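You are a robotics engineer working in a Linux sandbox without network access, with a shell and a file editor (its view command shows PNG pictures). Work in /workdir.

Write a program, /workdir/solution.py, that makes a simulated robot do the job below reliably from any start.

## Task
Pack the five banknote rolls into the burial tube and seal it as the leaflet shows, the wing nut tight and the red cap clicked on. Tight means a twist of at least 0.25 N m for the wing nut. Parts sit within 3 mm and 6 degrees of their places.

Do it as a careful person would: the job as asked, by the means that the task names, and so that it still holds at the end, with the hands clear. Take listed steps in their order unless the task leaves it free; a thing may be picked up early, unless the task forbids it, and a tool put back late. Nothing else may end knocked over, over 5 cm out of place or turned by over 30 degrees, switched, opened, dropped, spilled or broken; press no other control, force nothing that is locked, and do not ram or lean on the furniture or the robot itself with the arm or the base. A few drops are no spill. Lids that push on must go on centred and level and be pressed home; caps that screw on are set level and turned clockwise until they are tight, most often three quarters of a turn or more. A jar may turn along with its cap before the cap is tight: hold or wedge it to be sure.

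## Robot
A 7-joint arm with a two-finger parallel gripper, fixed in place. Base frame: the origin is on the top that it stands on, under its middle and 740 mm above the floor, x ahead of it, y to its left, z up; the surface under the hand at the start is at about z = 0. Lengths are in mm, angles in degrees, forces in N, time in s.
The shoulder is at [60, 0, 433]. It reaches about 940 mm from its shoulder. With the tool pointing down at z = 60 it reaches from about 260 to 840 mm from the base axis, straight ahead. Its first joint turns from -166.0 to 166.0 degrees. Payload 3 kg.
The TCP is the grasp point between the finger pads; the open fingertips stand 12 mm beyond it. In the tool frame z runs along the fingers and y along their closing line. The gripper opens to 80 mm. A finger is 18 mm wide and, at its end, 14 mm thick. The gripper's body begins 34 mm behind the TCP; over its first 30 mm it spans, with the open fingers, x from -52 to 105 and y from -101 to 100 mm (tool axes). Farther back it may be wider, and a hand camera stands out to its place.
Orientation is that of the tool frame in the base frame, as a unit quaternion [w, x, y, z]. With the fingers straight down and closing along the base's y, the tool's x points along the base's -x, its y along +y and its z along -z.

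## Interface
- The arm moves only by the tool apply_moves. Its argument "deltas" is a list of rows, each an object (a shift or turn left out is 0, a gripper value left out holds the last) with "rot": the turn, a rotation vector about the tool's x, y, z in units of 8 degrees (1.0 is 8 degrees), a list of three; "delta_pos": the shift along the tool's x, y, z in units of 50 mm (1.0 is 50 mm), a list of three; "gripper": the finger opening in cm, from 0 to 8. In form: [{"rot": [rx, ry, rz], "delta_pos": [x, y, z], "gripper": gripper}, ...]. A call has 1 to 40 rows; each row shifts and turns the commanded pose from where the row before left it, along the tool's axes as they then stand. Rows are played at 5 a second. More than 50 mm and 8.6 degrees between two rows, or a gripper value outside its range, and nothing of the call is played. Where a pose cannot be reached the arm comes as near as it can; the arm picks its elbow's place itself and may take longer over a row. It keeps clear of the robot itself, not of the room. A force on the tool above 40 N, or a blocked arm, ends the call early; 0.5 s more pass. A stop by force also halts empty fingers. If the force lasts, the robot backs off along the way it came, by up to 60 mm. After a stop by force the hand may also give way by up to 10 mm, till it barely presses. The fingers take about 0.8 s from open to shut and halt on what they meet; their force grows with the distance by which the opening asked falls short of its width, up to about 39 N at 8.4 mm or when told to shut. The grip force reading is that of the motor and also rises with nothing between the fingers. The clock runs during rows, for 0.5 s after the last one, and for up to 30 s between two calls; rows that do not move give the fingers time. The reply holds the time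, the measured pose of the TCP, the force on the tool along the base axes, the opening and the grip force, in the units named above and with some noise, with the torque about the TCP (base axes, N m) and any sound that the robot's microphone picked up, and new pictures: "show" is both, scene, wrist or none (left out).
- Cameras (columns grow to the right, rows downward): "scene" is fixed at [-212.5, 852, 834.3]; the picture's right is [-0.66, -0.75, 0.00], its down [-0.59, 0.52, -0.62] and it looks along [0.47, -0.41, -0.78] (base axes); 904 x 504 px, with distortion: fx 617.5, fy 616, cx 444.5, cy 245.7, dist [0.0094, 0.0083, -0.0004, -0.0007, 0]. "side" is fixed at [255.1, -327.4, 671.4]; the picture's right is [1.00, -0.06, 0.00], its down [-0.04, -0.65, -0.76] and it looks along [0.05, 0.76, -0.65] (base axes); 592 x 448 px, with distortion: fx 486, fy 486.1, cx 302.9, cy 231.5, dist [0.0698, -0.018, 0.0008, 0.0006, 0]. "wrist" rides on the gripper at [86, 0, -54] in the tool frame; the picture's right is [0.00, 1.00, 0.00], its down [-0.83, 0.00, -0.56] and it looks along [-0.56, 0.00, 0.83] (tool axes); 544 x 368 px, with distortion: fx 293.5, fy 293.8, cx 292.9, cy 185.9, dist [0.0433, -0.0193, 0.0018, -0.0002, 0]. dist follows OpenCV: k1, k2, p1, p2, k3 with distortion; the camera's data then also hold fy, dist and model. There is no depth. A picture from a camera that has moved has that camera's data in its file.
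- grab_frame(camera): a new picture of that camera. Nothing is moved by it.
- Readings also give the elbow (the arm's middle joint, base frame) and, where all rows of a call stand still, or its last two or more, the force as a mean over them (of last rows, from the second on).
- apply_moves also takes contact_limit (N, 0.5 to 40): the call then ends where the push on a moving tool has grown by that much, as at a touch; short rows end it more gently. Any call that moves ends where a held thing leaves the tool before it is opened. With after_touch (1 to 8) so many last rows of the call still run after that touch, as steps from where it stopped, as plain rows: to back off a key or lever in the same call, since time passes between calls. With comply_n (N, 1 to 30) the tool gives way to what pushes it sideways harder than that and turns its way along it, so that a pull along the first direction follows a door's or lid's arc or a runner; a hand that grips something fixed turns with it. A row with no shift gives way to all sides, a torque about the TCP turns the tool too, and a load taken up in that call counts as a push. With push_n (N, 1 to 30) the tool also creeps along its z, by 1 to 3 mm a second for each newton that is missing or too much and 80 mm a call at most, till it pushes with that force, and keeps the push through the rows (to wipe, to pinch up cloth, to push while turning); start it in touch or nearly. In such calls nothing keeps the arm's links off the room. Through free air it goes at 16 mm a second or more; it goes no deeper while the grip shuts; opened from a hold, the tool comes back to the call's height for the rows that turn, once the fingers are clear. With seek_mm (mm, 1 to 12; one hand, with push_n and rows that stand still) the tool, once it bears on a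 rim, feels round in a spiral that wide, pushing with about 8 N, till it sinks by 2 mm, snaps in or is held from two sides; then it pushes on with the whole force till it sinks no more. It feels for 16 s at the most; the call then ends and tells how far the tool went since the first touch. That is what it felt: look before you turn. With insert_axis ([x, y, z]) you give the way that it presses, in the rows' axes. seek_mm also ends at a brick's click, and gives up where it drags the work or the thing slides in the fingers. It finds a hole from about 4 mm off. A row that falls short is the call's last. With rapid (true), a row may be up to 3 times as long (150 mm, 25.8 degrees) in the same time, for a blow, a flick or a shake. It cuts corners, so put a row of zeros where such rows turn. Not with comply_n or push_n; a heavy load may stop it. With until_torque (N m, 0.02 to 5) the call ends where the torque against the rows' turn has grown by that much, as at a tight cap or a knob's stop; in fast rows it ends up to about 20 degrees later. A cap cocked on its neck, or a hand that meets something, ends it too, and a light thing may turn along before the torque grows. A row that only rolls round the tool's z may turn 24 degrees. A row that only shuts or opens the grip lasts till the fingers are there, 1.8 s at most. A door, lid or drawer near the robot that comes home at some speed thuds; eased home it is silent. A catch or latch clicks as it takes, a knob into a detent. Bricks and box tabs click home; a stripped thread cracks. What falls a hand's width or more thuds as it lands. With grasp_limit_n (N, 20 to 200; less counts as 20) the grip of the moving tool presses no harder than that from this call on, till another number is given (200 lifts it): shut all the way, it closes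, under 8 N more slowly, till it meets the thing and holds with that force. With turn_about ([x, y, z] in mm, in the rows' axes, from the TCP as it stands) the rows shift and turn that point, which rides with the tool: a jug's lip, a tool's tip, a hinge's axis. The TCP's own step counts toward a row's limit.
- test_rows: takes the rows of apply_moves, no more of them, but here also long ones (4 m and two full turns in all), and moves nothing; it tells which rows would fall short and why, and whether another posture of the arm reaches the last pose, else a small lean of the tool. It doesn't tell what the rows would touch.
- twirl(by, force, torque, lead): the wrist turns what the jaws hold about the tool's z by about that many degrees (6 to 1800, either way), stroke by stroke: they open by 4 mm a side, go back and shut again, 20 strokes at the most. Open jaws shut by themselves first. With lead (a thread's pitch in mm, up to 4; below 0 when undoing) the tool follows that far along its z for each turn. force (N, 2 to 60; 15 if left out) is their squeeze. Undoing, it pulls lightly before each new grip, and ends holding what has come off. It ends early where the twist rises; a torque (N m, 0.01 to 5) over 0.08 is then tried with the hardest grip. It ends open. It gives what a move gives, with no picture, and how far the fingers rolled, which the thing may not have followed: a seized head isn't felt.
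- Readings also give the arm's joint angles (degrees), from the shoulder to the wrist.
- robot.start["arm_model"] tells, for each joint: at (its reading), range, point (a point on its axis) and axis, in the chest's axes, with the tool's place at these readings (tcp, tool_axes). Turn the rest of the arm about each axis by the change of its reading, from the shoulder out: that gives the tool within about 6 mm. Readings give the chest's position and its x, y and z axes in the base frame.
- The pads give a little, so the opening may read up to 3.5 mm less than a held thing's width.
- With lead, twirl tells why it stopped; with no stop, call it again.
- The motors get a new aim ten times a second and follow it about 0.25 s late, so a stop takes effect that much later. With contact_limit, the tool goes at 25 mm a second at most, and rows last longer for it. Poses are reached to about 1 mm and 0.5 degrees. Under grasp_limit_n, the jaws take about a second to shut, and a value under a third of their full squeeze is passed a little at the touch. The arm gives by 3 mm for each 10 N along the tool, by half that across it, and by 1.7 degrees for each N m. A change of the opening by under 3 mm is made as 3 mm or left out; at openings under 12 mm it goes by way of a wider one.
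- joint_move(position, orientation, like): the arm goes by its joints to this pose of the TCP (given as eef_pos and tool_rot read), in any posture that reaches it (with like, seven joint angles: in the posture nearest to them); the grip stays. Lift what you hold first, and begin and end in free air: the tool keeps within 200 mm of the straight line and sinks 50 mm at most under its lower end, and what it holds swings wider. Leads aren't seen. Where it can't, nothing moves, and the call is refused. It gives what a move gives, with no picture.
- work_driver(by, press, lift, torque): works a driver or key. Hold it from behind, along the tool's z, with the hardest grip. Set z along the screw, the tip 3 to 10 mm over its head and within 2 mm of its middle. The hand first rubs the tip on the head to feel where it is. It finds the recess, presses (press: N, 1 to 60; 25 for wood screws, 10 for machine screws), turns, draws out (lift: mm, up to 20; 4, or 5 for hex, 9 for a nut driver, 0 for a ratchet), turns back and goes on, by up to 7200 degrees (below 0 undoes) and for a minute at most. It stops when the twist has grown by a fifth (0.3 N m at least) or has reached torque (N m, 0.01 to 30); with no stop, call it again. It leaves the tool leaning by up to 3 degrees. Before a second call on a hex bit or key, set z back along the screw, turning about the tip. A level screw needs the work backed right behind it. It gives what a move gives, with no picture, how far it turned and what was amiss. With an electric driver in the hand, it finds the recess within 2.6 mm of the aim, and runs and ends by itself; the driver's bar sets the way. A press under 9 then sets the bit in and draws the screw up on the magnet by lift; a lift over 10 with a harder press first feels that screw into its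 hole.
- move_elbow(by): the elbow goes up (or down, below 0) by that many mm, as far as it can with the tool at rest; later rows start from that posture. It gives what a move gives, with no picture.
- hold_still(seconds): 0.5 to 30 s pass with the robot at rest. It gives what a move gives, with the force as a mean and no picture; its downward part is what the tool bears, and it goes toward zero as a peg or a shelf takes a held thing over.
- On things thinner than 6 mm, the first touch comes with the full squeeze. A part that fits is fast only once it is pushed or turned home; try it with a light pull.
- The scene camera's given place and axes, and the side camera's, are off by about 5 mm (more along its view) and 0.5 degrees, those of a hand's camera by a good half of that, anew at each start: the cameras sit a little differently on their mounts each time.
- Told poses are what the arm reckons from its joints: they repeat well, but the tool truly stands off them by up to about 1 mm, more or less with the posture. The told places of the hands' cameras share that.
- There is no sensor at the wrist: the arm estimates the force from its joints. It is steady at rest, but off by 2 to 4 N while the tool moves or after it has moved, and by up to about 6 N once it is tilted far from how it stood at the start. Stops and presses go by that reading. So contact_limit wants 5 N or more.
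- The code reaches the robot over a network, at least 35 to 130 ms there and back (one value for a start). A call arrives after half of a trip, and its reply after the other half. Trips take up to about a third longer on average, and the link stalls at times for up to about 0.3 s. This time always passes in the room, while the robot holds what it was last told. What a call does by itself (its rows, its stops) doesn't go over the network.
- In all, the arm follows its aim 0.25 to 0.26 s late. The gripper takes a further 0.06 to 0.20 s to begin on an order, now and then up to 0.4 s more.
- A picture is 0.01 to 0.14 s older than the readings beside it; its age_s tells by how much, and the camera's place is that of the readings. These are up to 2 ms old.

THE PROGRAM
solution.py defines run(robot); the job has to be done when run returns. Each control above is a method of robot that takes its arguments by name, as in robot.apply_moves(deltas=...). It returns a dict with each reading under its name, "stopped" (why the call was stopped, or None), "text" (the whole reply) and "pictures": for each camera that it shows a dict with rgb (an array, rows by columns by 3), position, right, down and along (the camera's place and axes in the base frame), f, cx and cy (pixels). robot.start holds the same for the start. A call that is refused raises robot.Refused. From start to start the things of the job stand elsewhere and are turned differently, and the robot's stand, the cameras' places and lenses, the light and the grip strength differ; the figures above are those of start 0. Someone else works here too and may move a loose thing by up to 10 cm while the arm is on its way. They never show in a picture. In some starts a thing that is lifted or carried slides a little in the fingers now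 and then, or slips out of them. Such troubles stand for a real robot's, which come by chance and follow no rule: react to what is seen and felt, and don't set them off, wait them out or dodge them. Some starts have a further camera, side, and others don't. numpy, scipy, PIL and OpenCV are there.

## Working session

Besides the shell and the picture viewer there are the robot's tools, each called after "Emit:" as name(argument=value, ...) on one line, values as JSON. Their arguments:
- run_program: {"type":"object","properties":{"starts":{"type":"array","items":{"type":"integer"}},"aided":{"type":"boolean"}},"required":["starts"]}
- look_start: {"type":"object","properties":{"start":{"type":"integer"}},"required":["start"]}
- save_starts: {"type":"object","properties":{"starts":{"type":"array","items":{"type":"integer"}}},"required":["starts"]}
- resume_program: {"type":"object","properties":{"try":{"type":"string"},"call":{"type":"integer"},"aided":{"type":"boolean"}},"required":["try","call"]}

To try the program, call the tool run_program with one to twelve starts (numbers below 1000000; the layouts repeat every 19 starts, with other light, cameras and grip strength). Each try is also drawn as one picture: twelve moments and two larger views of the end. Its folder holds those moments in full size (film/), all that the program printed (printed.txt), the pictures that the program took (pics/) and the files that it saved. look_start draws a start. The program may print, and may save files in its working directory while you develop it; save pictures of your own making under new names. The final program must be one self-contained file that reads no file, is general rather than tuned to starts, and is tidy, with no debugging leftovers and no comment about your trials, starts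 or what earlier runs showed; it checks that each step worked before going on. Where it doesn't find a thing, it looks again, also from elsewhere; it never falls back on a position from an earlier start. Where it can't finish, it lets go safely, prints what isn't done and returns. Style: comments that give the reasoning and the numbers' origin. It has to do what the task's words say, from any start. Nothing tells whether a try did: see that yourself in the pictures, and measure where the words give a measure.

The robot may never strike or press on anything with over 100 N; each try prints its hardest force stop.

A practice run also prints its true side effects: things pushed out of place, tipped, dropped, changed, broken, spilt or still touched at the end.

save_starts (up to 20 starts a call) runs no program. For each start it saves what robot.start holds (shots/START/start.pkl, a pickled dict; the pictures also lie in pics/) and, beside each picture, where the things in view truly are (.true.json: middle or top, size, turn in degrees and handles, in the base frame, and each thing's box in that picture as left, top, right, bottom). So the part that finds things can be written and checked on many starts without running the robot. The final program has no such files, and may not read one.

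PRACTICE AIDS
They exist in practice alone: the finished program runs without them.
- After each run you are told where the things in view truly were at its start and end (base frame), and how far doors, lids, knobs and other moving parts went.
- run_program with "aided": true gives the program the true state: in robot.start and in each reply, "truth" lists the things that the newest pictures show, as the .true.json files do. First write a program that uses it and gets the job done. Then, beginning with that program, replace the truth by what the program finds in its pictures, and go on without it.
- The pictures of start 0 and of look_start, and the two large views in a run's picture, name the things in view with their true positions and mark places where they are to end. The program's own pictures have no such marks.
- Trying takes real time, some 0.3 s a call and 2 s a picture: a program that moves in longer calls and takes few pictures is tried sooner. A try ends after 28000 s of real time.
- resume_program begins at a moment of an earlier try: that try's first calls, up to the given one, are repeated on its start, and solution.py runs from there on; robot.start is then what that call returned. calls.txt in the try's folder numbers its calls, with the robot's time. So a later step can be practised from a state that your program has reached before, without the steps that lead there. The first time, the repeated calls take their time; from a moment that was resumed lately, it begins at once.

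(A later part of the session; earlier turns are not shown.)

```bash
cd /workdir; cat src/e_find.py
```

```text
# ---------------------------------------------------------------------------------------------
# Finding things in pictures

def level_grid(xs, ys, z=0.0):
    return np.stack(np.broadcast_arrays(xs[None], ys[:, None], z), -1).astype(float)


def rough_board(views):
    """The board's pose to about a centimetre: the rectangle of its size that holds most of the
    green seen on the table, and has least green round it."""
    steps = np.arange(-1100, 1101, 8.0)
    grid = level_grid(steps, steps, BOARD_TOP)
    green = np.max([sample(view.tints["green"], uv) * view.sees(uv)
                    for view in views for uv in [view.pixels(grid)]], axis=0)
    green[norm(grid, axis=2) > 1050] = 0        # beyond the arm's reach
    window, found = level_grid(*[np.arange(-400, 401, 8.0)] * 2), []
    for yaw in range(-90, 90, 3):
        outside = (np.abs((window @ spin(2, yaw))[..., :2]) - BOARD_HALF + 6).max(2)
        kernel = np.clip(-outside / 8, -1, 1) * (outside < 40)
        kernel += 0.3 * np.clip(-outside / 150, 0, 1)       # of equals, take the centred one
        fitness = cv2.filter2D(green, -1, kernel, borderType=cv2.BORDER_CONSTANT)
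        found.append((fitness.max(), yaw, grid.reshape(-1, 3)[fitness.argmax()] * [1, 1, 0]))
    fitness, yaw, place = max(found, key=lambda f: f[0])
    if fitness < 250:       # under a tenth of the board
        return None
    outward = spin(2, yaw)[:, 0] @ (place - SHOULDER) > 0
    return pose(spin(2, yaw if outward else yaw + 180), place)


def matches(thing, motions, views, others, grade="coarse"):
    """For each of many small motions, how well it lays the thing's outline on the views' edges (and
    its body on its colour)."""
    merit = np.zeros(len(motions))
    for view in views:
        P, T, share = view.outline(thing, others)
        if len(P):
            every = max(1, len(P) // 70)
            P, T = put(motions, P[::every]), T[::every] @ np.swapaxes(motions[:, :3, :3], 1, 2)
            merit += share * np.average(view.likeness(P, T, grade), 0, (1, 2))
            if thing.shape.tint:
                uv = view.pixels(0.8 * P + 0.2 * put(motions, thing.middle[None]))
                merit += share * sample(view.tints[thing.shape.tint], uv).mean(1)
    return merit


def best_motion(thing, motions, views, others, grade="coarse"):
    """The merit of the motion that matches best, and the thing so moved."""
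    merit = matches(thing, motions, views, others, grade)
    return merit.max(), thing.moved(motions[merit.argmax()])


def slides(T, xs, ys, yaws=(0,)):
    """Motions in the plane of pose T."""
    return T @ np.array([pose(spin(2, a), (x, y, 0)) for a in yaws for x in xs for y in ys]) @ inv(T)


def shakes(centre, slack, axes=np.eye(3)):
    """Motions about a centre that fill a cloud of the given size; the first is none at all."""
    x = np.random.default_rng(1).normal(size=(400, 6)) * slack * np.linspace(0, 1, 400)[:, None] ** 0.3
    x, motions = x @ np.kron(np.eye(2), axes).T, np.tile(np.eye(4), (len(x), 1, 1))
    motions[:, :3, :3], motions[:, :3, 3] = Rotation.from_rotvec(x[:, 3:], degrees=True).as_matrix(), x[:, :3]
    return about(centre, motions)


def landmarks(board):
    return [Thing(BOARD, board), Thing(FITTINGS, board), Thing(FOOT, board @ shift(FOOT_PLACE))]


def camera_shift(view, board, others):
    """The shift, in its own axes, that brings one view's camera onto the landmarks. The two edges
    of the foot's frame lie only 8 mm apart, so a fit from afar could take one for the other."""
    steps = np.array(list(itertools.product(range(-18, 19, 2), range(-18, 19, 2), (-8, 0, 8))))
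    motions = np.array([shift(-view.T[:3, :3] @ step) for step in steps])
    merit = sum(matches(mark, motions, [view], others) for mark in landmarks(board) + [Thing(FRAME, board)])
    return steps[merit.argmax()]


def calibrate(views, board, others):
    """The true mount of the hand camera and the pose of the board, fitted together to the board's
    fixed edges in views from different sides. Returns both and the edges' median miss in pixels."""
    # Expected errors: the camera's mount is off by about 3 mm and 0.3 degrees, the board lies flat
    # on the table, and the arm adds under a millimetre to each view.
    slack = np.array([[3, 3, 4, 0.4, 0.4, 0.4], [20, 20, 0.5, 0.05, 0.05, 3]]
                     + [[0.3, 0.3, 0.3, 0.03, 0.03, 0.03]] * len(views))
    x = np.zeros(slack.shape)
    for k, view in enumerate(views):
        view.T = view.told
        x[2 + k, :3] = camera_shift(view, board, others)
    for reach in (5, 5, 4, 3, 2.5, 2, 1.5, 1.5):
        mount, place = motion(x[0], 0 * Z), motion(x[1], board[:3, 3]) @ board
        marks, rows = landmarks(place), []
        for k, view in enumerate(views):
            view.T = view.told @ mount @ motion(x[2 + k], 0 * Z)
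            P, gain, offsets = joined(
                view.sightings(mark, others + [m for m in marks if m is not mark], reach) for mark in marks)
            J = np.zeros((len(P),) + slack.shape)
            J[:, 0] = J[:, 2 + k] = -levers(P, gain, view.eye) @ np.kron(np.eye(2), view.T[:3, :3])
            J[:, 1] = levers(P, gain, place[:3, 3])
            rows.append(((J * slack).reshape(len(P), -1), offsets))
        J, offsets = joined(rows)
        x += slack * robust_step(J, offsets, reach, (x / slack).ravel()).reshape(slack.shape)
        x[2:] = x[2:].clip(-4 * slack[2:], 4 * slack[2:])       # more than that is a wrong edge
    for view in views:
        view.T = view.told @ mount
    return mount, place, np.median(np.abs(offsets))


def tipped(tilt, toward=90):
    """The turn that tips z by so many degrees toward a heading."""
    return spin(2, toward) @ spin(1, tilt) @ spin(2, -toward)


def turned(attitudes, step, period=360):
    return [spin(2, yaw) @ R for R in attitudes for yaw in range(0, period, step)]


def resting(shape, R, place):
    """The pose of a shape in attitude R with its middle over a place and its lowest point on it."""
    return pose(R, place - R @ shape.middle * [1, 1, 0] - Z * (shape.skin @ R[2]).min())


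# The ways each part can rest on a flat top: standing or on its side, and the nut also on its wing
# tips and the rim of its hub.
UPRIGHT, LYING = [np.eye(3)], {"puck": 90, "roll": 90, "pipe": 90, "washer": 90, "nut": 126, "cap": 90}
ATTITUDES = {"carrier": turned(UPRIGHT, 8, 72), "roll": UPRIGHT + turned([tipped(90)], 10, 180),
             "cap": UPRIGHT + turned([tipped(90)], 15),
             "nut": turned(UPRIGHT, 10, 180) + turned([tipped(LYING["nut"])], 10)
             + turned([tipped(90) @ spin(2, roll) for roll in (-14, 0, 14)], 10)}


def tumbles(name):
    """The attitudes that a fall may leave a part in: propped on something, or on its side."""
    leaning = turned([tipped(8)], 90) + turned([tipped(18)], 45) + turned([tipped(30)], 30)
    if name in SYMMETRY:
        return [R @ spin(2, yaw) for R in leaning for yaw in range(0, SYMMETRY[name], 18)]
    sides = (90, 75, 60) if name == "roll" else (90,) * (name in LYING)
    return leaning + turned([tipped(tilt) for tilt in sides], 12)


# Circles (height, radius) on the tops of the grey parts.
CIRCLES = {"ring": [(6, 58), (6, 52)], "pipe": [(110, 55), (110, 52)], "lid": [(16, 58), (31.5, 20.5)],
           "carrier": [(4, 50.5), (48, 8)], "washer": [(9, 15), (9, 4.4)]}


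class Region:
    """The part of the table that a search covers, in cells of 2 mm: a rectangle round pose T."""
    CELL = 2.0

    def __init__(self, T, half_x, half_y):
        self.T, self.half = T, np.array([half_x, half_y])
        self.grid = put(T, level_grid(*(np.arange(-h, h, self.CELL) for h in self.half)))

    def count(self, P, weights, spread):
        """The weights summed near each cell."""
        cells = ((put(inv(self.T), P)[:, :2] + self.half) / self.CELL).round().astype(int)
        inside = ((cells >= 0) & (cells < self.grid.shape[1::-1])).all(1)
        sums = np.zeros(self.grid.shape[:2])
        np.add.at(sums, (cells[inside, 1], cells[inside, 0]), weights[inside])
        return blur(sums, spread / self.CELL)

    def peaks(self, merit, count):
        top = (merit == cv2.dilate(merit, np.ones((9, 9)))) & (merit > max(0.15 * merit.max(), 1e-6))
        return self.grid[top][np.argsort(-merit[top])[:count]]


def clues(shape, views, masks, region, levels, fallen):
    """Places worth a closer search: patches of the part's colour, middles of its circles if it
    stands level, or else spots where edges of many directions meet. masks leave out what is known."""
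    if shape.tint:
        places = []
        for height, spread in ((12, 14), (55, 8)) if shape.name == "roll" else ((8, shape.radius / 2),):
            colour = sights = 0.5
            for view, mask in zip(views, masks):
                uv = view.pixels(region.grid + Z * (height + np.mean(levels)))
                seen = view.sees(uv, mask)
                colour, sights = colour + seen * sample(view.tints[shape.tint], uv), sights + seen
            merit = blur((colour - 0.5) / sights, spread / region.CELL)
            places += list(region.peaks(merit * (merit > 0.1), 5))
        return places
    merits, circles = [], not fallen and CIRCLES.get(shape.name) or [(shape.middle[2], 0)]
    spread = 7 if shape.name in SMALL else 0.5 * shape.high[0]
    for level in levels:
        merit = 0
        for (view, mask), (height, radius) in itertools.product(zip(views, masks), circles):
            uv, along = (a[view.sees(view.edgels[0], mask)] for a in view.edgels)
            P = view.ground(uv, level + height)
            step = view.ground(uv + along, level + height) - P
            length, out = np.minimum(norm(step, axis=1), 3), np.cross(Z, unit(step))
            if radius:
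                merit += sum(region.count(P + side * radius * out, length / radius ** 0.5, 2.5)
                             for side in (1, -1))
            else:
                doubled = (out[:, 0] + 1j * out[:, 1]) ** 2
                total, *aligned = (region.count(P, length * w, spread) for w in (1, doubled.real, doubled.imag))
                merit += total - np.hypot(*aligned)
        merits.append(merit)
    return list(region.peaks(np.max(merits, axis=0), 6))


def colouring(thing, views, others):
    """The share of the thing's body that shows its colour."""
    inside = thing.middle + 0.7 * (thing.skin - thing.middle)
    shown = [sample(view.tints[thing.shape.tint], uv)[view.sees(uv) & ~hidden(inside, view.eye, others, 1.5)]
             for view in views for uv in [view.pixels(inside)]]
    return sum(s.sum() for s in shown) / (sum(len(s) for s in shown) + 1)


def merit_of(thing, views, others):
    """How surely the views show the thing there: its edges, and its colour if it has one."""
    likeness = evidence(thing, views, others)[0]
    return likeness * colouring(thing, views, others) ** 2 if thing.shape.tint else likeness


def poses_near(shape, place, restings, views, others, fallen):
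    """The best fits, with their merits, of a shape that rests at about this place in one of the
    given ways (attitude, level)."""
    # A clue is less exact for a roll or the nut than for the round parts, and least for a fallen one.
    reach, step = {"roll": (12, 3), "nut": (15, 2.5)}.get(shape.name, (6, 2))
    if fallen:
        reach, step = (15, 2.5) if shape.name in SMALL else (36, 4)
    steps = np.arange(-reach, reach + 1, step)
    motions, starts, fits = slides(np.eye(4), steps, steps), {}, []
    views = [view for view in views if view.sees(view.pixels(place + Z * restings[0][1]))] or views
    for R, level in restings:
        T = resting(shape, R, np.r_[place[:2], level])
        alike = starts.setdefault(round(tilt_of(T) / 45), [])
        alike.append(best_motion(Thing(shape, T), motions, views, others))
    for _, thing in (start for alike in starts.values() for start in sorted(alike, key=lambda s: -s[0])[:3]):
        if shape.name in SMALL:     # edges of small parts lie close together and would mislead the fit
            for size in (1.5, 1, 0.5):
                cloud = shakes(thing.middle, size * np.array([1, 1, 1, 4, 4, 4]))
                thing = best_motion(thing, cloud, views, others, "fine")[1]
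            fits.append(fit(thing, views, others, [3, 3, 3, 8, 8, 8], (1.5, 1.5)))
        else:
            for size in (5, 4, 2.5, 1.5) if fallen else ():
                thing = best_motion(thing, shakes(thing.middle, size), views, others)[1]
            fits.append(fit(thing, views, others, [6, 6, 3, 4, 4, 15], (5, 3.5, 2.5, 1.5)))
    return [(merit_of(thing, views, others), thing) for thing in fits]


def flipped(thing):
    return Thing(thing.shape, thing.T @ about(thing.shape.middle, turn(X * 180)))


def cap_mouth(cap, view, others):
    """How much the end that the cap's pose puts below looks like its open end; 1 is a clear sign."""
    eye = put(inv(cap.T), view.eye)
    facing, toward = -unit(eye - cap.shape.middle)[2], unit(eye * [1, 1, 0])
    in_sight = view.sees(view.pixels(cap.skin)).all() and not hidden(cap.middle[None], view.eye, others)[0]
    if not in_sight or facing < -0.25:
        return 0.0
    if facing < 0.25:
        # From the side, the red outline narrows within 1 mm at the open end, within 2 at the dome.
        zs = np.arange(-6, 12, 0.1)
        P = np.outer(np.arange(-10, 10.1, 0.25), np.cross(Z, toward)) + zs[:, None, None] * Z
        shade = np.log(sample(view.rgb, view.pixels(put(cap.T, P))) + 4)
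        width = np.clip(shade[..., 0] - shade[..., 1] - 0.2, 0, 0.6).sum(1)
        width /= np.median(width[zs > 5]) + 1e-6
        return -0.1 * ((width > 0.4) & (width < 0.85) & (zs < 5)).sum()
    # From the end, the hole is a dark spot with brighter red all round it: 3 times as bright in
    # shade, 1.25 times where light falls in. On the dome there is no such spot.
    spots = np.array([toward * r + Z * z for r in (-1.5, 0, 1.5) for z in np.arange(-2.5, 2.6, 0.5)])
    P = spots[:, None, None] + (spin(2, np.arange(0, 360, 30)) @ X)[:, None] * np.arange(0, 6.6, 0.5)[:, None]
    red, green, _ = np.moveaxis(sample(blur(view.rgb, 0.5), view.pixels(put(cap.T, P))) + 4, -1, 0)
    rim = (red * (red > 1.4 * green) * (norm(P[..., :2], axis=-1) < 7)).max(2).min(1)
    return np.clip(8 * np.log((rim / red[:, 0, 0]).max() / 1.1 + 1e-3), -0.5, 1.5)


def roll_figure(roll, view, others):
    """How clearly the big dark figure shows where standing rolls have it, 11 to 21 mm above their
    foot; 1 is a clear sign."""
    toward = unit(put(inv(roll.T), view.eye) * [1, 1, 0])
    P = put(roll.T, (spin(2, np.arange(-66, 67, 4)) @ toward * 12)[:, None] + np.outer(np.arange(5, 61), Z))
    uv = view.pixels(P)
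    seen = (view.sees(uv) & ~hidden(P.reshape(-1, 3), view.eye, others).reshape(P.shape[:2])).all(1)
    shade = np.log(sample(view.rgb[..., 1], uv) + 4)[seen]
    return np.clip(np.median(shade, axis=1, keepdims=True) - shade[:, 7:16] - 0.1, 0, 0.3).sum() / 5


def right_way_up(thing, views, others):
    """A cap or lying roll with its underside where the pictures show it, and how clear that is."""
    sign = cap_mouth if thing.name == "cap" else roll_figure
    lead = sum(sign(thing, view, others) - sign(flipped(thing), view, others) for view in views)
    return thing if lead >= 0 else flipped(thing), abs(lead)


def pose_in_hand(thing, view, tool, pad):
    """How a held thing sits in the fingers, and the merit of that. It mostly sits as it was taken,
    but it can sink between the pads and swivel about them: that has to fit clearly better."""
    axes, slack = tool[:3, :3], np.array([1.5, 0.5, 1.5, 0.7, 1.5, 0.7])
    sunk = np.array([shift(-Z * depth) @ about(pad, turn(axes[:, 1] * angle))
                     for depth in range(-2, 16) for angle in range(-15, 16, 3)])
    starts = [thing] + [best_motion(thing, motions, [view], [], grade)[1] for motions, grade in (
        (sunk, "coarse"), (sunk, "fine"), (shakes(pad, 3 * slack, axes), "coarse"))]
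    if thing.name in SMALL:
        slid = np.array([shift(axes @ [x, 0, z]) for x in range(-7, 8) for z in range(-7, 8)])
        swivelled = [best_motion(thing.moved(about(pad, turn(axes[:, 1] * angle))), slid, [view], [])
                     for angle in range(-45, 46, 5)]
        starts += [start for _, start in sorted(swivelled, key=lambda s: -s[0])[:4]]
    fits = [fit(thing, [view], [], slack / 2, (3, 2, 1.5), axes)]
    for start in starts:
        fits.append(fit(start, [view], [], 2 * slack, (5, 3, 2, 1.5), axes))
        for size in (1, 0.4):
            start = best_motion(start, shakes(pad, size * slack, axes), [view], [], "fine")[1]
        fits.append(fit(start, [view], [], slack, (2, 1.5), axes))
    merits = [evidence(t, [view], [])[0] * max(0.8, 1 - 0.03 * norm(t.skin - thing.skin, axis=1).mean())
              for t in fits]
    return fits[np.argmax(merits)], max(merits)
```

```bash
cd /workdir; cat src/f_bench.py src/g_plan.py
```

```text
# ---------------------------------------------------------------------------------------------
# The bench: what is where, and the looks that keep this up to date

# Joint moves keep above this layer, so they clear even things that were moved unseen: with the
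# route's margin it is as high as the pipe, the tallest loose thing.
LOW_LAYER = Thing(Shape([box((-1500, 1500), (-1500, 1500), (-300, 102))], 500), np.eye(4))
TRAVEL_HEIGHT = 135.0

# The parts and their numbers, easiest to find first, so that each masks its edges for the harder ones.
KIT = {"pipe": 1, "lid": 1, "carrier": 1, "ring": 1, "puck": 1, "roll": 5, "cap": 1, "washer": 1, "nut": 1}

# The least merit of a find: between that of true finds (0.4 to 0.7, less for the nut and the thin
# ring) and that of the best chance match.
SURE = {"lid": 0.36, "washer": 0.32, "pipe": 0.33, "carrier": 0.3, "ring": 0.27, "nut": 0.27}


def sure(name):
    return SURE.get(name, 0.2)


class Bench:
    def __init__(self, robot):
        self.robot, self.arm = robot, Arm(robot)
        # What a step may end in: a failed check, a refused call, or a fit with nothing to go on.
        self.mishaps = (Trouble, robot.Refused, ValueError, cv2.error)
        self.mount = np.eye(4)
        self.camera = inv(self.arm.tool) @ View(robot.start["pictures"]["wrist"]).told
        self.loose, self.built, self.fallen = [], [], set()     # the last by name
        self.held = self.hold = None        # the thing in the hand, posed in the tool frame, and how

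    def lay_out(self, board):
        self.board, self.table = Thing(BOARD, board), Thing(TABLE, np.eye(4))
        self.frame, self.fittings, self.walls = (Thing(s, board) for s in (FRAME, FITTINGS, WALLS))
        self.foot = Thing(FOOT, board @ shift(FOOT_PLACE))
        self.leaflet = Thing(LEAFLET, board @ shift(LEAFLET_PLACE))
        self.heading = heading_of(board[:, 0])

    def things(self, *but):
        fixed = [self.table, self.board, self.frame, self.fittings, self.walls, self.foot, self.leaflet]
        return [t for t in fixed + [STAND] + self.built + self.loose if t not in but]

    def screens(self, *but):
        """What may hide a part from the camera."""
        load = [self.held.moved(self.arm.tool)] if self.held else []
        return self.things(self.table, self.board, self.frame, self.walls, *but) + load

    def level(self, place):
        return BOARD_TOP if (np.abs(put(inv(self.board.T), place)[:2]) < BOARD_HALF).all() else 0.0

    def body(self):
        """Points all over the hand and its load, in the tool frame."""
        return np.concatenate([hand_points(self.arm.width)[::3]] + ([self.held.skin] if self.held else []))

    def replace(self, old, new):
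        self.loose = [t for t in self.loose if t is not old] + [new]
        return new

    # -- Looking

    def travel(self, q):
        self.arm.travel(q, self.things() + [LOW_LAYER], self.body())

    def look(self, **options):
        """A picture from the hand at rest, without the fingers."""
        self.arm.move(rest=1, loaded=True, show="wrist", **options)
        view = View(self.arm.reply["pictures"]["wrist"], self.mount)
        view.clear = view.without([put(self.arm.tool, block.corners) for block in fingers(self.arm.width)], 2)
        return view

    def look_at(self, target, distance, facing=None, period=360, lean=34):
        """A picture from that far off a point, heading near facing and leaning near lean (34 looks
        straight down) as far as the arm can."""
        things, screens = self.things() + [LOW_LAYER], [STAND, TRUNK, self.leaflet]
        points, options = self.body(), []
        for heading, slant in itertools.product(range(0, 360, 15), (0, 12, 24, 40)):
            T = stance(heading, lean - slant)
            eye = T @ self.camera
            T = shift(target - eye[:3, 2] * distance - eye[:3, 3]) @ T
            T = raised(T, max(0, TRAVEL_HEIGHT - put(T, points)[:, 2].min()))
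            cost = slant + (0 if facing is None else 0.8 * abs(wrap(heading - facing, period)))
            cost += 60 * hidden(target[None] + 10 * Z, (T @ self.camera)[:3, 3], screens)[0]
            options.append((cost + 0.05 * norm(twist(self.arm.tool, T)), T))
        best = (np.inf, None)
        for cost, T in sorted(options, key=lambda o: o[0]):
            if cost < best[0] and gap(put(T, points), things + [TRUNK]) > 25:
                found = best_posture([T], things, self.arm.q)
                if found and cost + found[0] < best[0]:
                    best = cost + found[0], found[1][-1]
        if best[1] is None:
            raise Trouble("no place to look from")
        self.travel(best[1])
        return self.look()

    def sweep(self, x=0.0, facing=0.0):
        """Pictures from above all along the board, each overlapping half of the last."""
        ys = np.linspace(-380, 380, 5) * (-1 if put(inv(self.board.T), self.arm.tool[:3, 3])[1] > 0 else 1)
        views = []
        for y in ys:
            try:
                views.append(self.look_at(put(self.board.T, [x, y, 0]), 420, self.heading + facing, 180))
            except Trouble as trouble:
                print(f"One place was not looked at: {trouble}.")
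        return views

    def survey(self):
        """Find the board, calibrate the hand camera on it, and find the leaflet and the parts."""
        views = [View(picture) for picture in self.robot.start["pictures"].values()]
        for bearing in (0, -50, 50, -100, 100, None):
            board = rough_board(views)
            if board is not None:
                break
            if bearing is None:
                raise Trouble("the green board is nowhere to be seen")
            self.lay_out(shift([5000, 0, 0]))       # nothing is known: only the stand is in the way
            views.append(self.look_at(SHOULDER * [1, 1, 0] + spin(2, bearing) @ X * 380, 520))
        for least in (0.33, 0.3, 0.25):     # a true fit of the foot has a likeness of 0.4 to 0.6
            self.lay_out(board)
            views = self.sweep()
            board = rough_board(views)
            if board is None:
                break
            steps, yaws = np.arange(-21, 22, 3), np.arange(-3, 3.1, 0.75)
            board = best_motion(Thing(BOARD, board), slides(board, steps, steps, yaws), views, [])[1].T
            self.lay_out(board)
            self.find_leaflet(views)
            # Views from three sides tell the camera's own offset from the board's.
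            views += [self.look_at(self.foot.middle - 40 * Z, 290, self.heading + side, lean=22)
                      for side in (-90, 0, 90)]
            self.mount, board, miss = calibrate(views, board, [STAND])
            self.lay_out(board)
            self.trace("calibrated", miss=miss, foot=str([round(evidence(self.foot, [view], [STAND])[0], 2) for view in views[-3:]]))
            if miss < 0.5 and all(evidence(self.foot, [view], [STAND])[0] > least for view in views[-3:]):
                self.find_leaflet(views)
                self.foot = fit(self.foot, views[-3:], [], [0.6, 0.6, 0, 0, 0, 0], (2, 1.5))
                self.stock(views)
                return
        raise Trouble("the board and the foot could not be made out")

    def find_leaflet(self, views):
        """The leaflet stands behind the board, but not always at its middle."""
        motions = slides(self.leaflet.T, range(-12, 40, 4), range(-110, 111, 4), range(-8, 9, 2))
        self.leaflet = fit(best_motion(self.leaflet, motions, views, [])[1], views, [], [5, 5, 0, 0, 0, 2])

    # -- Finding

    def search(self, name, views, near=None, but=()):
        """Candidates (merit, thing) for a part that is not among the known ones, best first."""
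        # A thing may have been moved by 10 cm, and one that fell may have rolled a little farther.
        region = Region(self.board.T, 340, 760) if near is None else Region(shift(near * [1, 1, 0]), 150, 150)
        found = [candidate for fallen in {False, name in self.fallen}
                 for candidate in self.candidates(SHAPES[name], views, region, self.screens(*but), fallen)]
        return sorted(found, key=lambda f: -f[0])

    def candidates(self, shape, views, region, others, fallen):
        """The best fit at each clue to a part that rests in an ordinary way, or as a fall left it."""
        grey = shape.name in ("nut", "washer")       # the fittings could pass for these
        bodies = [t.skin for t in others if t is not self.fittings and t is not STAND]
        if grey or fallen:
            bodies += [put(self.board.T, joined(s.creases(20))[0]) for s in FITTINGS.solids + FRAME.solids]
        if fallen and shape.tint:       # its colour gives it away even on top of other things
            bodies = [t.skin for t in others if t.shape in (shape, LEAFLET)]
        masks = [view.without(bodies, 3) for view in views]
        solid = [t for t in others if t is not self.fittings or grey]
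        for place in clues(shape, views, masks, region, (14, 6) if shape.name == "ring" else (8, 0), fallen):
            # Only a fall takes a part more than 22 cm past the board's end, where other things lie.
            astray = abs(put(inv(self.board.T), place)[1]) > 570 and shape.name not in self.fallen
            if not astray and gap(place[None] + 20 * Z, [self.walls]) > 0:
                ways = ([(R, self.level(place) + 4) for R in tumbles(shape.name)] if fallen
                        else self.restings(shape.name, place))
                fits = [self.settled(merit, thing, views, others)
                        for merit, thing in poses_near(shape, place, ways, views, others, fallen)
                        if gap(thing.middle[None], solid) > 5 and gap(thing.skin, solid) > -4]
                yield from sorted(fits, key=lambda f: -f[0])[:1]

    def restings(self, name, place):
        """The ways (attitude, level) in which a part can rest about here. At the board's edge it
        may be on either side, and washer and nut may be propped on it by 15 to 35 degrees."""
        local = put(inv(self.board.T), place)[:2]
        beyond, flat = np.abs(local) - BOARD_HALF, ATTITUDES.get(name, UPRIGHT)
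        levels = [BOARD_TOP] * bool(beyond.max() < 14) + [0.0] * bool(beyond.max() > -14)
        ways = [(R, level + 3 * (name == "ring")) for level in levels for R in flat]
        if name in ("washer", "nut") and -14 < beyond.max() < 25:
            sides = self.heading + np.array([90 - 90 * np.sign(local[0]), 90 * np.sign(local[1])])
            ways += [(tipped(tilt, outward) @ R, 0.0) for outward in sides[beyond > -14]
                     for tilt in (18, 30) for R in flat if R[2, 2] > 0.99]
            if name == "nut":       # on the rim of its hub and the corner of one wing
                ways += [(R, 0.0) for R in turned([tipped(32, 0)], 12)]
        return ways

    def settled(self, merit, thing, views, others):
        """A find that is nearly flat, made to rest on the table, the board or the rails if it fits
        about as well there: that is surer than the pictures' idea of its height and tilt. One that
        is tilted counts for less unless it touches what would hold it so."""
        tilt, up = tilt_of(thing.T), thing.T[:3, 2]
        rest = min((0, 90, 180, LYING.get(thing.name, 0)), key=lambda angle: abs(angle - tilt))
        fallen = thing.name in self.fallen
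        props = [self.table, self.board] + ([self.frame] + others if fallen else [])
        afloat = sorted(abs(gap(thing.skin, [prop])) for prop in props)[0 if tilt > 100 else 1]
        propped = merit * np.clip(1.15 - 0.1 * afloat, 0.7, 1)
        if abs(tilt - rest) > (22 if thing.name in ("cap", "roll") else 9):
            return propped, thing
        flat = thing.moved(about(thing.middle, swing(up, tipped(rest, heading_of(up)) @ Z)))
        if rest == LYING["nut"]:        # on both wing tips
            wings, level = flat.T[:3, 0], unit(np.cross(Z, up))
            flat = flat.moved(about(thing.middle, swing(wings, level * np.sign(wings @ level))))
        ray = thing.middle - min((view.eye for view in views), key=lambda eye: norm(eye - thing.middle))
        rests = []
        for level in (0, BOARD_TOP) + (RAIL_TOP,) * (thing.name == "ring"):
            rested = flat.moved(shift(ray / ray[2] * (level - flat.skin[:, 2].min())))
            rested = fit(rested, views, others, [2, 2, 0, 0, 0, 4], (3, 2, 1.5))
            off_board = (np.abs(put(inv(self.board.T), rested.middle)[:2]) - BOARD_HALF).max()
            borne = {0: True, BOARD_TOP: off_board < 3, RAIL_TOP: gap(rested.skin, [self.fittings]) < 1}
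            if borne[level] and gap(rested.skin, [self.board, self.fittings]) > -2:
                rests.append((merit_of(rested, views, others), rested))
        return max([(max(0.75 * merit, 0.92 * propped * fallen), thing)] + rests, key=lambda r: r[0])

    def stock(self, views):
        """Take stock of the loose parts."""
        for name, count in KIT.items():
            for _ in range(min(count, 3)):
                for merit, thing in self.search(name, views) if count else ():
                    # The small parts are only guesses for now; they get a close look in their turn.
                    least = sure(name) * (0.5 if name in SMALL else 1)
                    apart = gap(thing.skin, self.loose) > -4 and gap(thing.middle[None], self.loose) > 5
                    if count and merit > least and apart:
                        self.loose.append(Thing(thing.shape, thing.T, name in SMALL or tilt_of(thing.T) > 5))
                        count -= 1

    def review(self, view, *but):
        """Someone may have moved a thing: look nearby for those that this picture should show
        and does not."""
        for thing in [t for t in self.loose if t not in but]:
            others = self.screens(thing)
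            in_sight = evidence(thing, [view], others)[1] > 0.75
            if in_sight and merit_of(thing, [view], others) < 0.5 * sure(thing.name):
                merit, found = (self.search(thing.name, [view], thing.middle, [thing]) or [(0, None)])[0]
                if merit > sure(thing.name):
                    self.replace(thing, Thing(found.shape, found.T, doubt=True))


# ---------------------------------------------------------------------------------------------
# Ways to hold the parts, and the choice among them

PAD, FINGERTIP = 4.3, 12.0      # the middle and the end of the pads, beyond the TCP
PAD_HALF = np.array([9, 7.75])  # half of their width and of their length


def pad_drop(lean):
    """How far the pads' lowest corner is under their middle."""
    return PAD_HALF @ [abs(np.sin(np.radians(lean))), np.cos(np.radians(lean))]


def pinch(pad, lean, heading=0):
    """The hand pose that has the pads' middle at a point."""
    return shift(pad) @ stance(heading, lean) @ shift(-Z * PAD)


class Hold:
    """The tool's pose in a part's frame. The part is width wide there; the jaws come and go with
    spare mm more."""

    def __init__(self, T, width, spare=14, cost=0.0):
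        self.T, self.width, self.spare, self.cost = T, width, spare, cost


# With the fingers straight down the rod would strike the palm long before the big parts are home.
# Leaning by about 40 degrees lets it pass between the palm and the camera. Lying parts are taken
# with the hand leaning one way, so that it leans the other way once they stand.
STEEP = (38, 43, 47)
HOLDS = {
    "ring": [Hold(pinch((0, y, pad_drop(a) + z), a), 6, 16, 10 * (z + 2))
             for a in STEEP + (0, 20, -20) for y in (-55, 55) for z in (-2, 0.8)],
    "puck": [Hold(pinch((2, 0, pad_drop(a) + z), a), 54, cost=4 * z)
             for a in STEEP + (0, 10, 20, 30, -10, -20, -28) for z in (2, 5)],
    "carrier": [Hold(pinch((1, 0, 42), a, heading), 16)
                for a in STEEP[:2] + (0,) for heading in range(0, 72, 12)],
    "roll": [Hold(pinch((2 * np.sign(a), 0, 57 if abs(a) < 40 else 52), a), 24, 13, 0.2 * abs(a))
             for a in (12, 24, 34, 44, 62, 0, -28, -43, -52)],
    "pipe": [Hold(pinch((0, y, 104), a), 3, 16) for a in STEEP[:2] + (0, -20) for y in (-53.6, 53.6)],
    "lid": [Hold(pinch((1, 0, pad_drop(a) + 18), a), 43, 12) for a in STEEP[:2] + (0, 20, -20)],
    "washer": [Hold(pinch((0, 0, pad_drop(a) + 1.6), a), 30, cost=0.5 * abs(a))
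               for a in (0, 10, -10, 20, -20, 30)],
    "nut": [Hold(pinch((0, 0, pad_drop(0) + 1.6), 0), 18)],
    "cap": [Hold(pinch((6 * np.sign(a), 0, 15), a), 15, cost=0.3 * abs(a)) for a in (-43, -50, -58, 62, 70)]
    + [Hold(pinch((0, 0, 20), 0), 15)],
}
SYMMETRY = {"carrier": 72, "nut": 180}      # all others are round; they are tried every 10 degrees


class Goal:
    """A pose for a part. The part goes in straight down through its last depth mm, and is let go
    between fall[0] and fall[1] mm above the pose. With peek, the hand first looks from beside it."""

    def __init__(self, T, depth=0.0, fall=(0.0, 0.0), cost=0.0, peek=False):
        self.T, self.depth, self.fall, self.cost, self.peek = T, depth, fall, cost, peek


class Berth:
    """Where the hand takes or leaves a part that is turned so at its goal: the hand's pose when it
    is clear above it (top), and the posture that the joint move there ends in."""

    def __init__(self, cost, goal, turned_by, top, q):
        self.cost, self.goal, self.turned_by, self.top, self.q = cost, goal, turned_by, top, q


def room(tools, opening, things):
    """The gap that hand poses leave. The body needs 2.5 mm more than the fingers, being farther
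    from the camera; table and board are so well known that fingertips may come 3 mm nearer."""
    floors = [t for t in things if t.shape in (TABLE, BOARD)]
    tips = put(tools, finger_points(opening))
    return np.min([gap(put(tools, HAND_BODY), things, far=8) - 2.5, gap(tips, floors, far=2) * 3,
                   gap(tips, [t for t in things if t not in floors], far=6)], axis=0)


TIGHT = 1.5     # the least room to plan with: the arm is true to about 1 mm


def lowest_lift(tools, opening, things, fall):
    """For each hand pose, the least lift within fall that leaves room, and the room there. Things
    stand on the table, so room only grows with the lift."""
    def lifted(heights):
        return room(tools + heights[:, None, None] * (shift(Z) - np.eye(4)), opening, things)

    low, high = (np.full(len(tools), float(h)) for h in fall)
    enough = np.minimum(TIGHT + 0.5, lifted(high) - 0.1)
    high = np.where(lifted(low) >= enough, low, high)
    while (high - low).max() > 0.4:
        middle = (low + high) / 2
        good = lifted(middle) >= enough
        low, high = np.where(good, low, middle), np.where(good, middle, high)
    return high, lifted(high + 3 * (high > fall[0]))


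def aloft(tool, points, things):
    """The hand pose raised till the points are at travel height and well clear of all."""
    tool = raised(tool, max(20, TRAVEL_HEIGHT - put(tool, points)[:, 2].min()))
    for _ in range(14):
        if gap(put(tool, points), things) > 20:
            break
        tool = raised(tool, 12)
    return tool


def best_berth(shape, hold, goals, things, near, taken=None):
    """The best way to have the hand at one of the goals with this hold, or None. taken is the part
    itself where it is still to be taken."""
    opening = hold.width + (hold.spare if taken else 8)
    turns, options = [turn(Z * a) for a in range(0, 360, SYMMETRY.get(shape.name, 10))], []
    for goal in goals:
        tools = goal.T @ np.array(turns) @ hold.T
        keep = np.flatnonzero((tools[:, 2, 2] < 0.1) & (np.abs(tools[:, 2, 1]) < 0.37))     # jaws about level
        if len(keep):
            keep = keep[room(shift(Z * goal.fall[1]) @ tools[keep], opening, things) >= TIGHT]
        if len(keep):
            lifts, rooms = lowest_lift(tools[keep], opening, things, goal.fall)
            # A fall, a narrow gap and slanting jaws all count against a berth.
            costs = 0.5 * lifts + 8 * np.clip(4.5 - rooms, 0, None) + 60 * np.abs(tools[keep, 2, 1])
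            options += [(goal.cost + cost, goal, turns[k], raised(tools[k], lift))
                        for cost, k, lift in zip(costs, keep, lifts)]
    points = np.concatenate([hand_points(80)[::3], put(inv(hold.T), shape.skin)])
    best = None
    for cost, goal, turned_by, tool in sorted(options, key=lambda o: o[0]):
        if best and cost + 10 > best.cost:
            break
        if not len(postures(tool)):
            continue
        top = aloft(raised(goal.T @ turned_by @ hold.T, goal.depth), points, things)
        way = np.array(between(tool, top, 15, 10))
        if min(room(way, opening, things).min(), room(tool[None], hold.width, things)[0] + 1) < TIGHT:
            continue
        if taken and room(way[:4], opening, [taken]).min() < 1:
            continue
        # From beside the rod the camera sees its tip, which the part hides from straight above.
        ahead = unit((tool[:3, 3] - put(tool, X)) * [1, 1, 0])
        gate = shift(ahead * (shape.high[0] + 30) * (goal.peek and tool[2, 0] > -0.35)) @ top
        if gap(put(gate, points), things + [TRUNK]) <= 12:
            continue
        found = best_posture([tool, top, gate], things, near)
        if found and (best is None or cost + found[0] < best.cost):
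            best = Berth(cost + found[0], goal, turned_by, top, found[1][-1])
    return best


def contacts(part):
    """Pairs of opposite points where the jaws can take a part however it lies, each with a cost."""
    if part.name == "nut":      # across the hub, or on the wing tips
        return [(put(part.T, [P, P * [-1, -1, 1]]), 50) for P in np.array([(0, 9, 7), (24.5, 0, 16)])]
    if abs(part.T[2, 2]) > 0.9 or part.name not in ("roll", "cap"):
        return []
    radius, length = part.shape.high[::2]
    across = np.outer([1, -1], radius * unit(np.cross(Z, part.T[:3, 2])))
    stations = (length / 2, 9, length - 9) if part.name == "roll" else (length / 2,)
    return ([(put(part.T, Z * z) + across, 50 + 0.3 * abs(z - length / 2)) for z in stations]
            + [(put(part.T, [0 * Z, length * Z]) + Z * radius / 4, 80)])


def free_holds(part, things):
    """Holds for a part as it happens to lie: about level jaws, leaning either way, and as low as
    there is room. Best are those where both points of contact lie well inside the pads."""
    holds = []
    for (P, cost), side, lean in itertools.product(contacts(part), (90, -90), (-26, -13, 0, 15, 30, 40, 48)):
        span = P[0] - P[1]
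        ahead, width = np.cross(Z, unit(span)), norm(span[:2])
        tools = np.array([pinch(P.mean(0) + ahead * way, lean, heading_of(span) + side)
                          for way in (0, -3, 3)])
        lifts, clear = lowest_lift(tools, width + 13, things, (0, 12))
        tools[:, 2, 3] += lifts
        inside = (PAD_HALF - np.abs(put(inv(tools), P)[..., ::2] - [0, PAD])).min((1, 2))
        inside[clear < TIGHT] = -np.inf
        if inside.max() > -0.5 and abs(unit(span)[2]) < 0.4:    # steeper, it would slide on the pads
            holds.append(Hold(inv(part.T) @ tools[inside.argmax()], width, 13, cost - 4 * inside.max()))
    return holds


class Choice:
    """The ways to take one of some like parts, each worked out when it is first needed. Holds that
    have led to trouble (shunned) are used only if the others are much worse."""

    def __init__(self, parts, things, near, shunned=()):
        self.others = {part: [t for t in things if t is not part] for part in parts}
        self.ways = [(hold.cost + 60 * shunned.count(hold), hold, part) for part in parts
                     for hold in HOLDS[part.name] + free_holds(part, self.others[part])]
        self.ways.sort(key=lambda way: way[0])
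        self.near, self.takes = near, {}

    def take(self, part, hold):
        if (part, hold) not in self.takes:
            self.takes[part, hold] = best_berth(part.shape, hold, [Goal(part.T)], self.others[part],
                                                self.near, taken=part)
        return self.takes[part, hold]

    def transfer(self, goals):
        """The best part to take, its hold, and the berths for taking it and for leaving it at one
        of the goals; or None."""
        best, leaves = (np.inf,), {}
        for cost, hold, part in self.ways:
            leave = leaves.get(hold, False)
            if leave is None or cost + (leave.cost if leave else 5) + 8 > best[0]:
                continue
            take = self.take(part, hold)
            if take and not leave:
                leave = leaves[hold] = best_berth(part.shape, hold, goals, self.others[part], take.q)
            if take and leave and cost + take.cost + leave.cost < best[0]:
                best = cost + take.cost + leave.cost, part, hold, take, leave
        return best[1:] or None
```

```bash
cd /workdir; cat src/h_hand.py
```

```text
# ---------------------------------------------------------------------------------------------
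# Taking parts and putting them down

# The squeeze in N: gentle for paper and for the thin cap, the gripper's full force for the rest.
FULL_SQUEEZE = 200
SQUEEZE = {"roll": 26, "cap": 26}
TOUCH = 7       # N; the force reading is off by up to 4 N while the arm moves


def unspun(found, before):
    """A round part's turn about its own axis cannot be seen, so it stays as it was taken to be."""
    if found.name in SYMMETRY:
        return found
    leaned = swing(before.T[:3, 2], found.T[:3, 2]) @ before.T
    return Thing(found.shape, pose(leaned[:3, :3], found.T[:3, 3]))


class Hands(Bench):
    def relocated(self, thing, views):
        """The thing as fresh pictures show it, close to where it was thought to be."""
        others, small = self.screens(thing), thing.name in SMALL
        flat = min(abs(wrap(tilt_of(thing.T), 90)), abs(tilt_of(thing.T) - LYING["nut"])) < 0.5
        slack = np.array([2, 2, 0, 0, 0, 5] if flat else [2, 2, 1, 2, 2, 4])
        found = thing
        for size in (1, 0.4) if small else ():
            found = best_motion(found, shakes(found.middle, size * slack), views, others, "fine")[1]
        found = fit(found, views, others, 1.5 * slack, (2, 1.5) if small else (5, 3.5, 2.5, 1.5))
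        merit, sights = merit_of(found, views[-1:], others), evidence(found, views[-1:], others)[1]
        self.trace("relocated", thing=thing, found=found, views=views, merit=merit, sights=sights)
        if sights > 0.25 and merit < 0.7 * sure(thing.name):      # a mostly hidden thing tells nothing
            raise Trouble(f"the {thing.name} is not where it was")
        return self.replace(thing, unspun(found, thing))

    def take(self, thing, hold, berth):
        """Go over the thing, look again from two heights, grip it and lift it."""
        arm, opening, self.hold = self.arm, hold.width + hold.spare, hold
        self.travel(berth.q)
        views = [self.look(opening=80)]
        self.review(views[0], thing)
        thing = self.relocated(thing, views)
        above = raised(thing.T @ berth.turned_by @ hold.T, 60)
        if arm.aim[2, 3] > above[2, 3] + 30:
            wide = room(np.array(between(above, arm.aim, 20, 10)), 80, self.things()).min() > 3
            arm.glide(above, opening=80 if wide else opening)
            views.append(self.look())
            self.review(views[-1], thing)
            thing = self.relocated(thing, views)
        # The plan left 1.5 mm of room; the fresh look may use up part of that.
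        tool = thing.T @ berth.turned_by @ hold.T
        if room(tool[None], opening, self.things(thing))[0] < 0.8:
            tool = raised(tool, lowest_lift(tool[None], opening, self.things(thing), (0, 1.5))[0][0])
        if room(np.array(between(arm.aim, tool, 10, 10)), opening, self.things(thing)).min() < 0.3:
            raise Trouble(f"there is no room to take the {thing.name}")
        arm.glide(raised(tool, min(30, arm.aim[2, 3] - tool[2, 3])), opening=opening, speed=60)
        stopped = arm.move(tool, speed=25, contact_limit=TOUCH + 1)
        if stopped and norm(arm.tool[:3, 3] - tool[:3, 3]) > 2:
            raise Trouble(f"the fingers met something on the way to the {thing.name}")
        arm.clicked = False
        arm.grip(0, grasp_limit_n=SQUEEZE.get(thing.name, FULL_SQUEEZE))
        self.trace("gripped", goal=tool)
        if not self.grips():
            arm.grip(opening)
            raise Trouble(f"the {thing.name} is not between the fingers")
        self.loose.remove(thing)
        self.held = Thing(thing.shape, inv(tool) @ thing.T @ berth.turned_by)
        top = raised(arm.aim, berth.top[2, 3] - arm.aim[2, 3])
        arm.glide((raised(arm.aim, 12), 40), top, speed=120, loaded=True)

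    def grips(self):
        """The pads give and have grooves, so the opening may read up to 3.5 mm too little."""
        return max(1, self.hold.width - 5) < self.arm.width < self.hold.width + 3

    def study_load(self, view):
        """Measure how the part sits in the fingers."""
        tool = self.arm.tool
        thing = self.held.moved(tool)
        if hidden(thing.skin, view.eye, self.things(), 1).mean() > 0.15:
            return      # the rod can get between the camera and the load
        found, merit = pose_in_hand(thing, view, tool, put(tool, Z * PAD))
        self.trace("in hand", thing=thing, found=unspun(found, thing), views=[view], merit=merit)
        if not self.grips() or merit < 0.13:        # low, as the fingers hide much of it
            raise Trouble(f"the {thing.name} is not seen in the hand")
        self.held = unspun(found, thing).moved(inv(tool))

    def stack_error(self, view):
        """Where this picture shows the foot and what is built on it, as a motion from where they
        are thought to be. It takes up the arm's own error in this posture."""
        group = [self.foot, self.frame] + self.built
        error = correction(group, [view], self.screens(*group), [2, 2, 0.5, 0.1, 0.1, 0.3], (4, 3, 2, 1.5))
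        self.trace("stack", thing=self.foot, found=self.foot.moved(error), views=[view], group=[t.moved(error) for t in group])
        return error

    def watch_carrier(self, view):
        """The carrier has play on the rod and turns freely. Note how a picture shows it and its
        rolls now; returns that motion."""
        error, others = self.stack_error(view), self.screens(*self.built[2:])
        group = [t.moved(error) for t in self.built[2:]]
        turns = slides(group[0].T, [0], [0], range(-20, 21))
        # A roll has play in its cup, so it counts for less.
        merit = sum(matches(t, turns, [view], others + [o for o in group if o is not t])
                    * (0.3 if t.name == "roll" else 1) for t in group)
        rough = turns[merit.argmax()]
        group = [t.moved(rough) for t in group]
        likeness, sights = evidence(group[0], [view], others + group[1:])
        if sights < 0.25 or likeness < 0.5 * sure("carrier"):
            return np.eye(4)    # with the camera's side of the hand down, it is out of view from high up
        fine = correction(group, [view], others, [0.5, 0.5, 0, 0, 0, 2], (3, 2, 1.5))
        change = inv(error) @ fine @ rough @ error
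        self.trace("cups", thing=self.built[2].moved(error), found=self.built[2].moved(error @ change), views=[view], group=[t.moved(error @ change) for t in self.built[2:]], like=likeness, sights=sights, off=wrap(heading_of((change @ self.built[2].T)[:, 0]) - self.heading, 72))
        self.built[2:] = [t.moved(change) for t in self.built[2:]]
        return change

    def aim_load(self, berth):
        """Look at the load and at its goal; returns the hand pose that would seat it."""
        view, goal = self.look(), berth.goal
        self.study_load(view)
        if goal.depth and self.held.name == "roll":
            goal.T = self.watch_carrier(view) @ goal.T
        error = self.stack_error(view) if goal.depth else np.eye(4)
        return error @ goal.T @ berth.turned_by @ inv(self.held.T)

    def bring(self, berth):
        """Carry the part to just above where it first meets something; returns the seating pose."""
        self.travel(berth.q)
        seat, depth = self.aim_load(berth), berth.goal.depth or berth.goal.fall[1]
        way = [raised(seat, max(berth.top[2, 3] - seat[2, 3], depth + 12)), raised(seat, depth + 8)]
        if room(np.array(between(*way, 10, 10)), self.arm.width, self.things()).min() < -1:
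            raise Trouble(f"there is no room for the hand with the {self.held.name}")
        self.arm.glide(*way, speed=120)
        if berth.goal.depth:
            seat = self.aim_load(berth)
            self.arm.glide(raised(seat, depth + 4), speed=30)
        return seat

    def lower(self, berth, seat):
        """Lower the part till it is home, or as far as the hand has room. Where it catches on a
        rim, feel round for the way in."""
        arm, name, goal = self.arm, self.held.name, berth.goal
        (lift,), (clear,) = lowest_lift(seat[None], self.hold.width + 8, self.things(), goal.fall)
        if clear < -1 and goal.depth:
            raise Trouble(f"there is no room for the hand with the {name}")
        aimed = seat[:2, 3]
        for feel in (True, True, False):
            # Slowly where it enters and where it lands, as a stop comes 0.25 s late.
            inside = max(lift, arm.tool[2, 3] - seat[2, 3] - 10)
            stopped = arm.move((raised(seat, inside), 12), (raised(seat, max(lift, min(inside, 4))), 25),
                               (raised(seat, lift or -2.5), 8), contact_limit=TOUCH, loaded=True)
            self.trace("lowered", goal=seat, lift=lift)
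            if not self.grips():
                raise Trouble(f"the {name} left the fingers on its way in")
            if not stopped or arm.tool[2, 3] < seat[2, 3] + max(lift + 2.5, 4 if goal.peek else 6):
                return
            if not (feel and goal.depth):
                raise Trouble(f"the {name} does not go down to its place")
            arm.move(rest=2, loaded=True, push_n=8, seek_mm=3, insert_axis=(-arm.tool[2, :3]).tolist())
            self.trace("felt", goal=seat, text=arm.reply["stopped"])
            arm.aim = arm.tool
            seat = shift((arm.tool[:3, 3] - seat[:3, 3]) * [1, 1, 0]) @ seat
            if norm(seat[:2, 3] - aimed) > 7:       # more than two spirals of 3 mm
                raise Trouble(f"the {name} slid off beside its place")

    def press(self, force, way):
        """Press straight down, slowly as the stop comes 0.25 s late, and ease off again. The arm
        gives by up to half a millimetre for each newton."""
        arm, give = self.arm, force / 2 + 2
        if not arm.move(raised(arm.aim, -way - give), speed=6, contact_limit=force, loaded=True):
            arm.move(raised(arm.aim, give), speed=25, loaded=True)
        self.trace("pressed", text=self.arm.reply["stopped"])

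    def let_go(self, height):
        """Open by 4 mm a side, which frees the pads, and leave straight up."""
        arm = self.arm
        arm.grip(self.hold.width + 8)
        self.held = None
        arm.aim = arm.tool if arm.astray() else arm.aim
        arm.glide((raised(arm.aim, 16), 40), raised(arm.aim, max(20, height - arm.aim[2, 3])))

    def back_off(self):
        """After trouble: up and clear. A load that is gone has fallen about where it was."""
        arm = self.arm
        arm.move(rest=2, loaded=True)
        if self.held and not self.grips():
            lost, self.held = self.held.moved(arm.tool), None
            self.fallen.add(lost.name)
            fall = lost.skin[:, 2].min() - self.level(lost.middle)
            self.loose.append(Thing(lost.shape, raised(lost.T, -fall), doubt=True))
        top = aloft(arm.tool, self.body(), self.things())
        arm.move((raised(arm.tool, 16), 40), top, speed=100)

    def trace(self, *what, **data):
        pass
```

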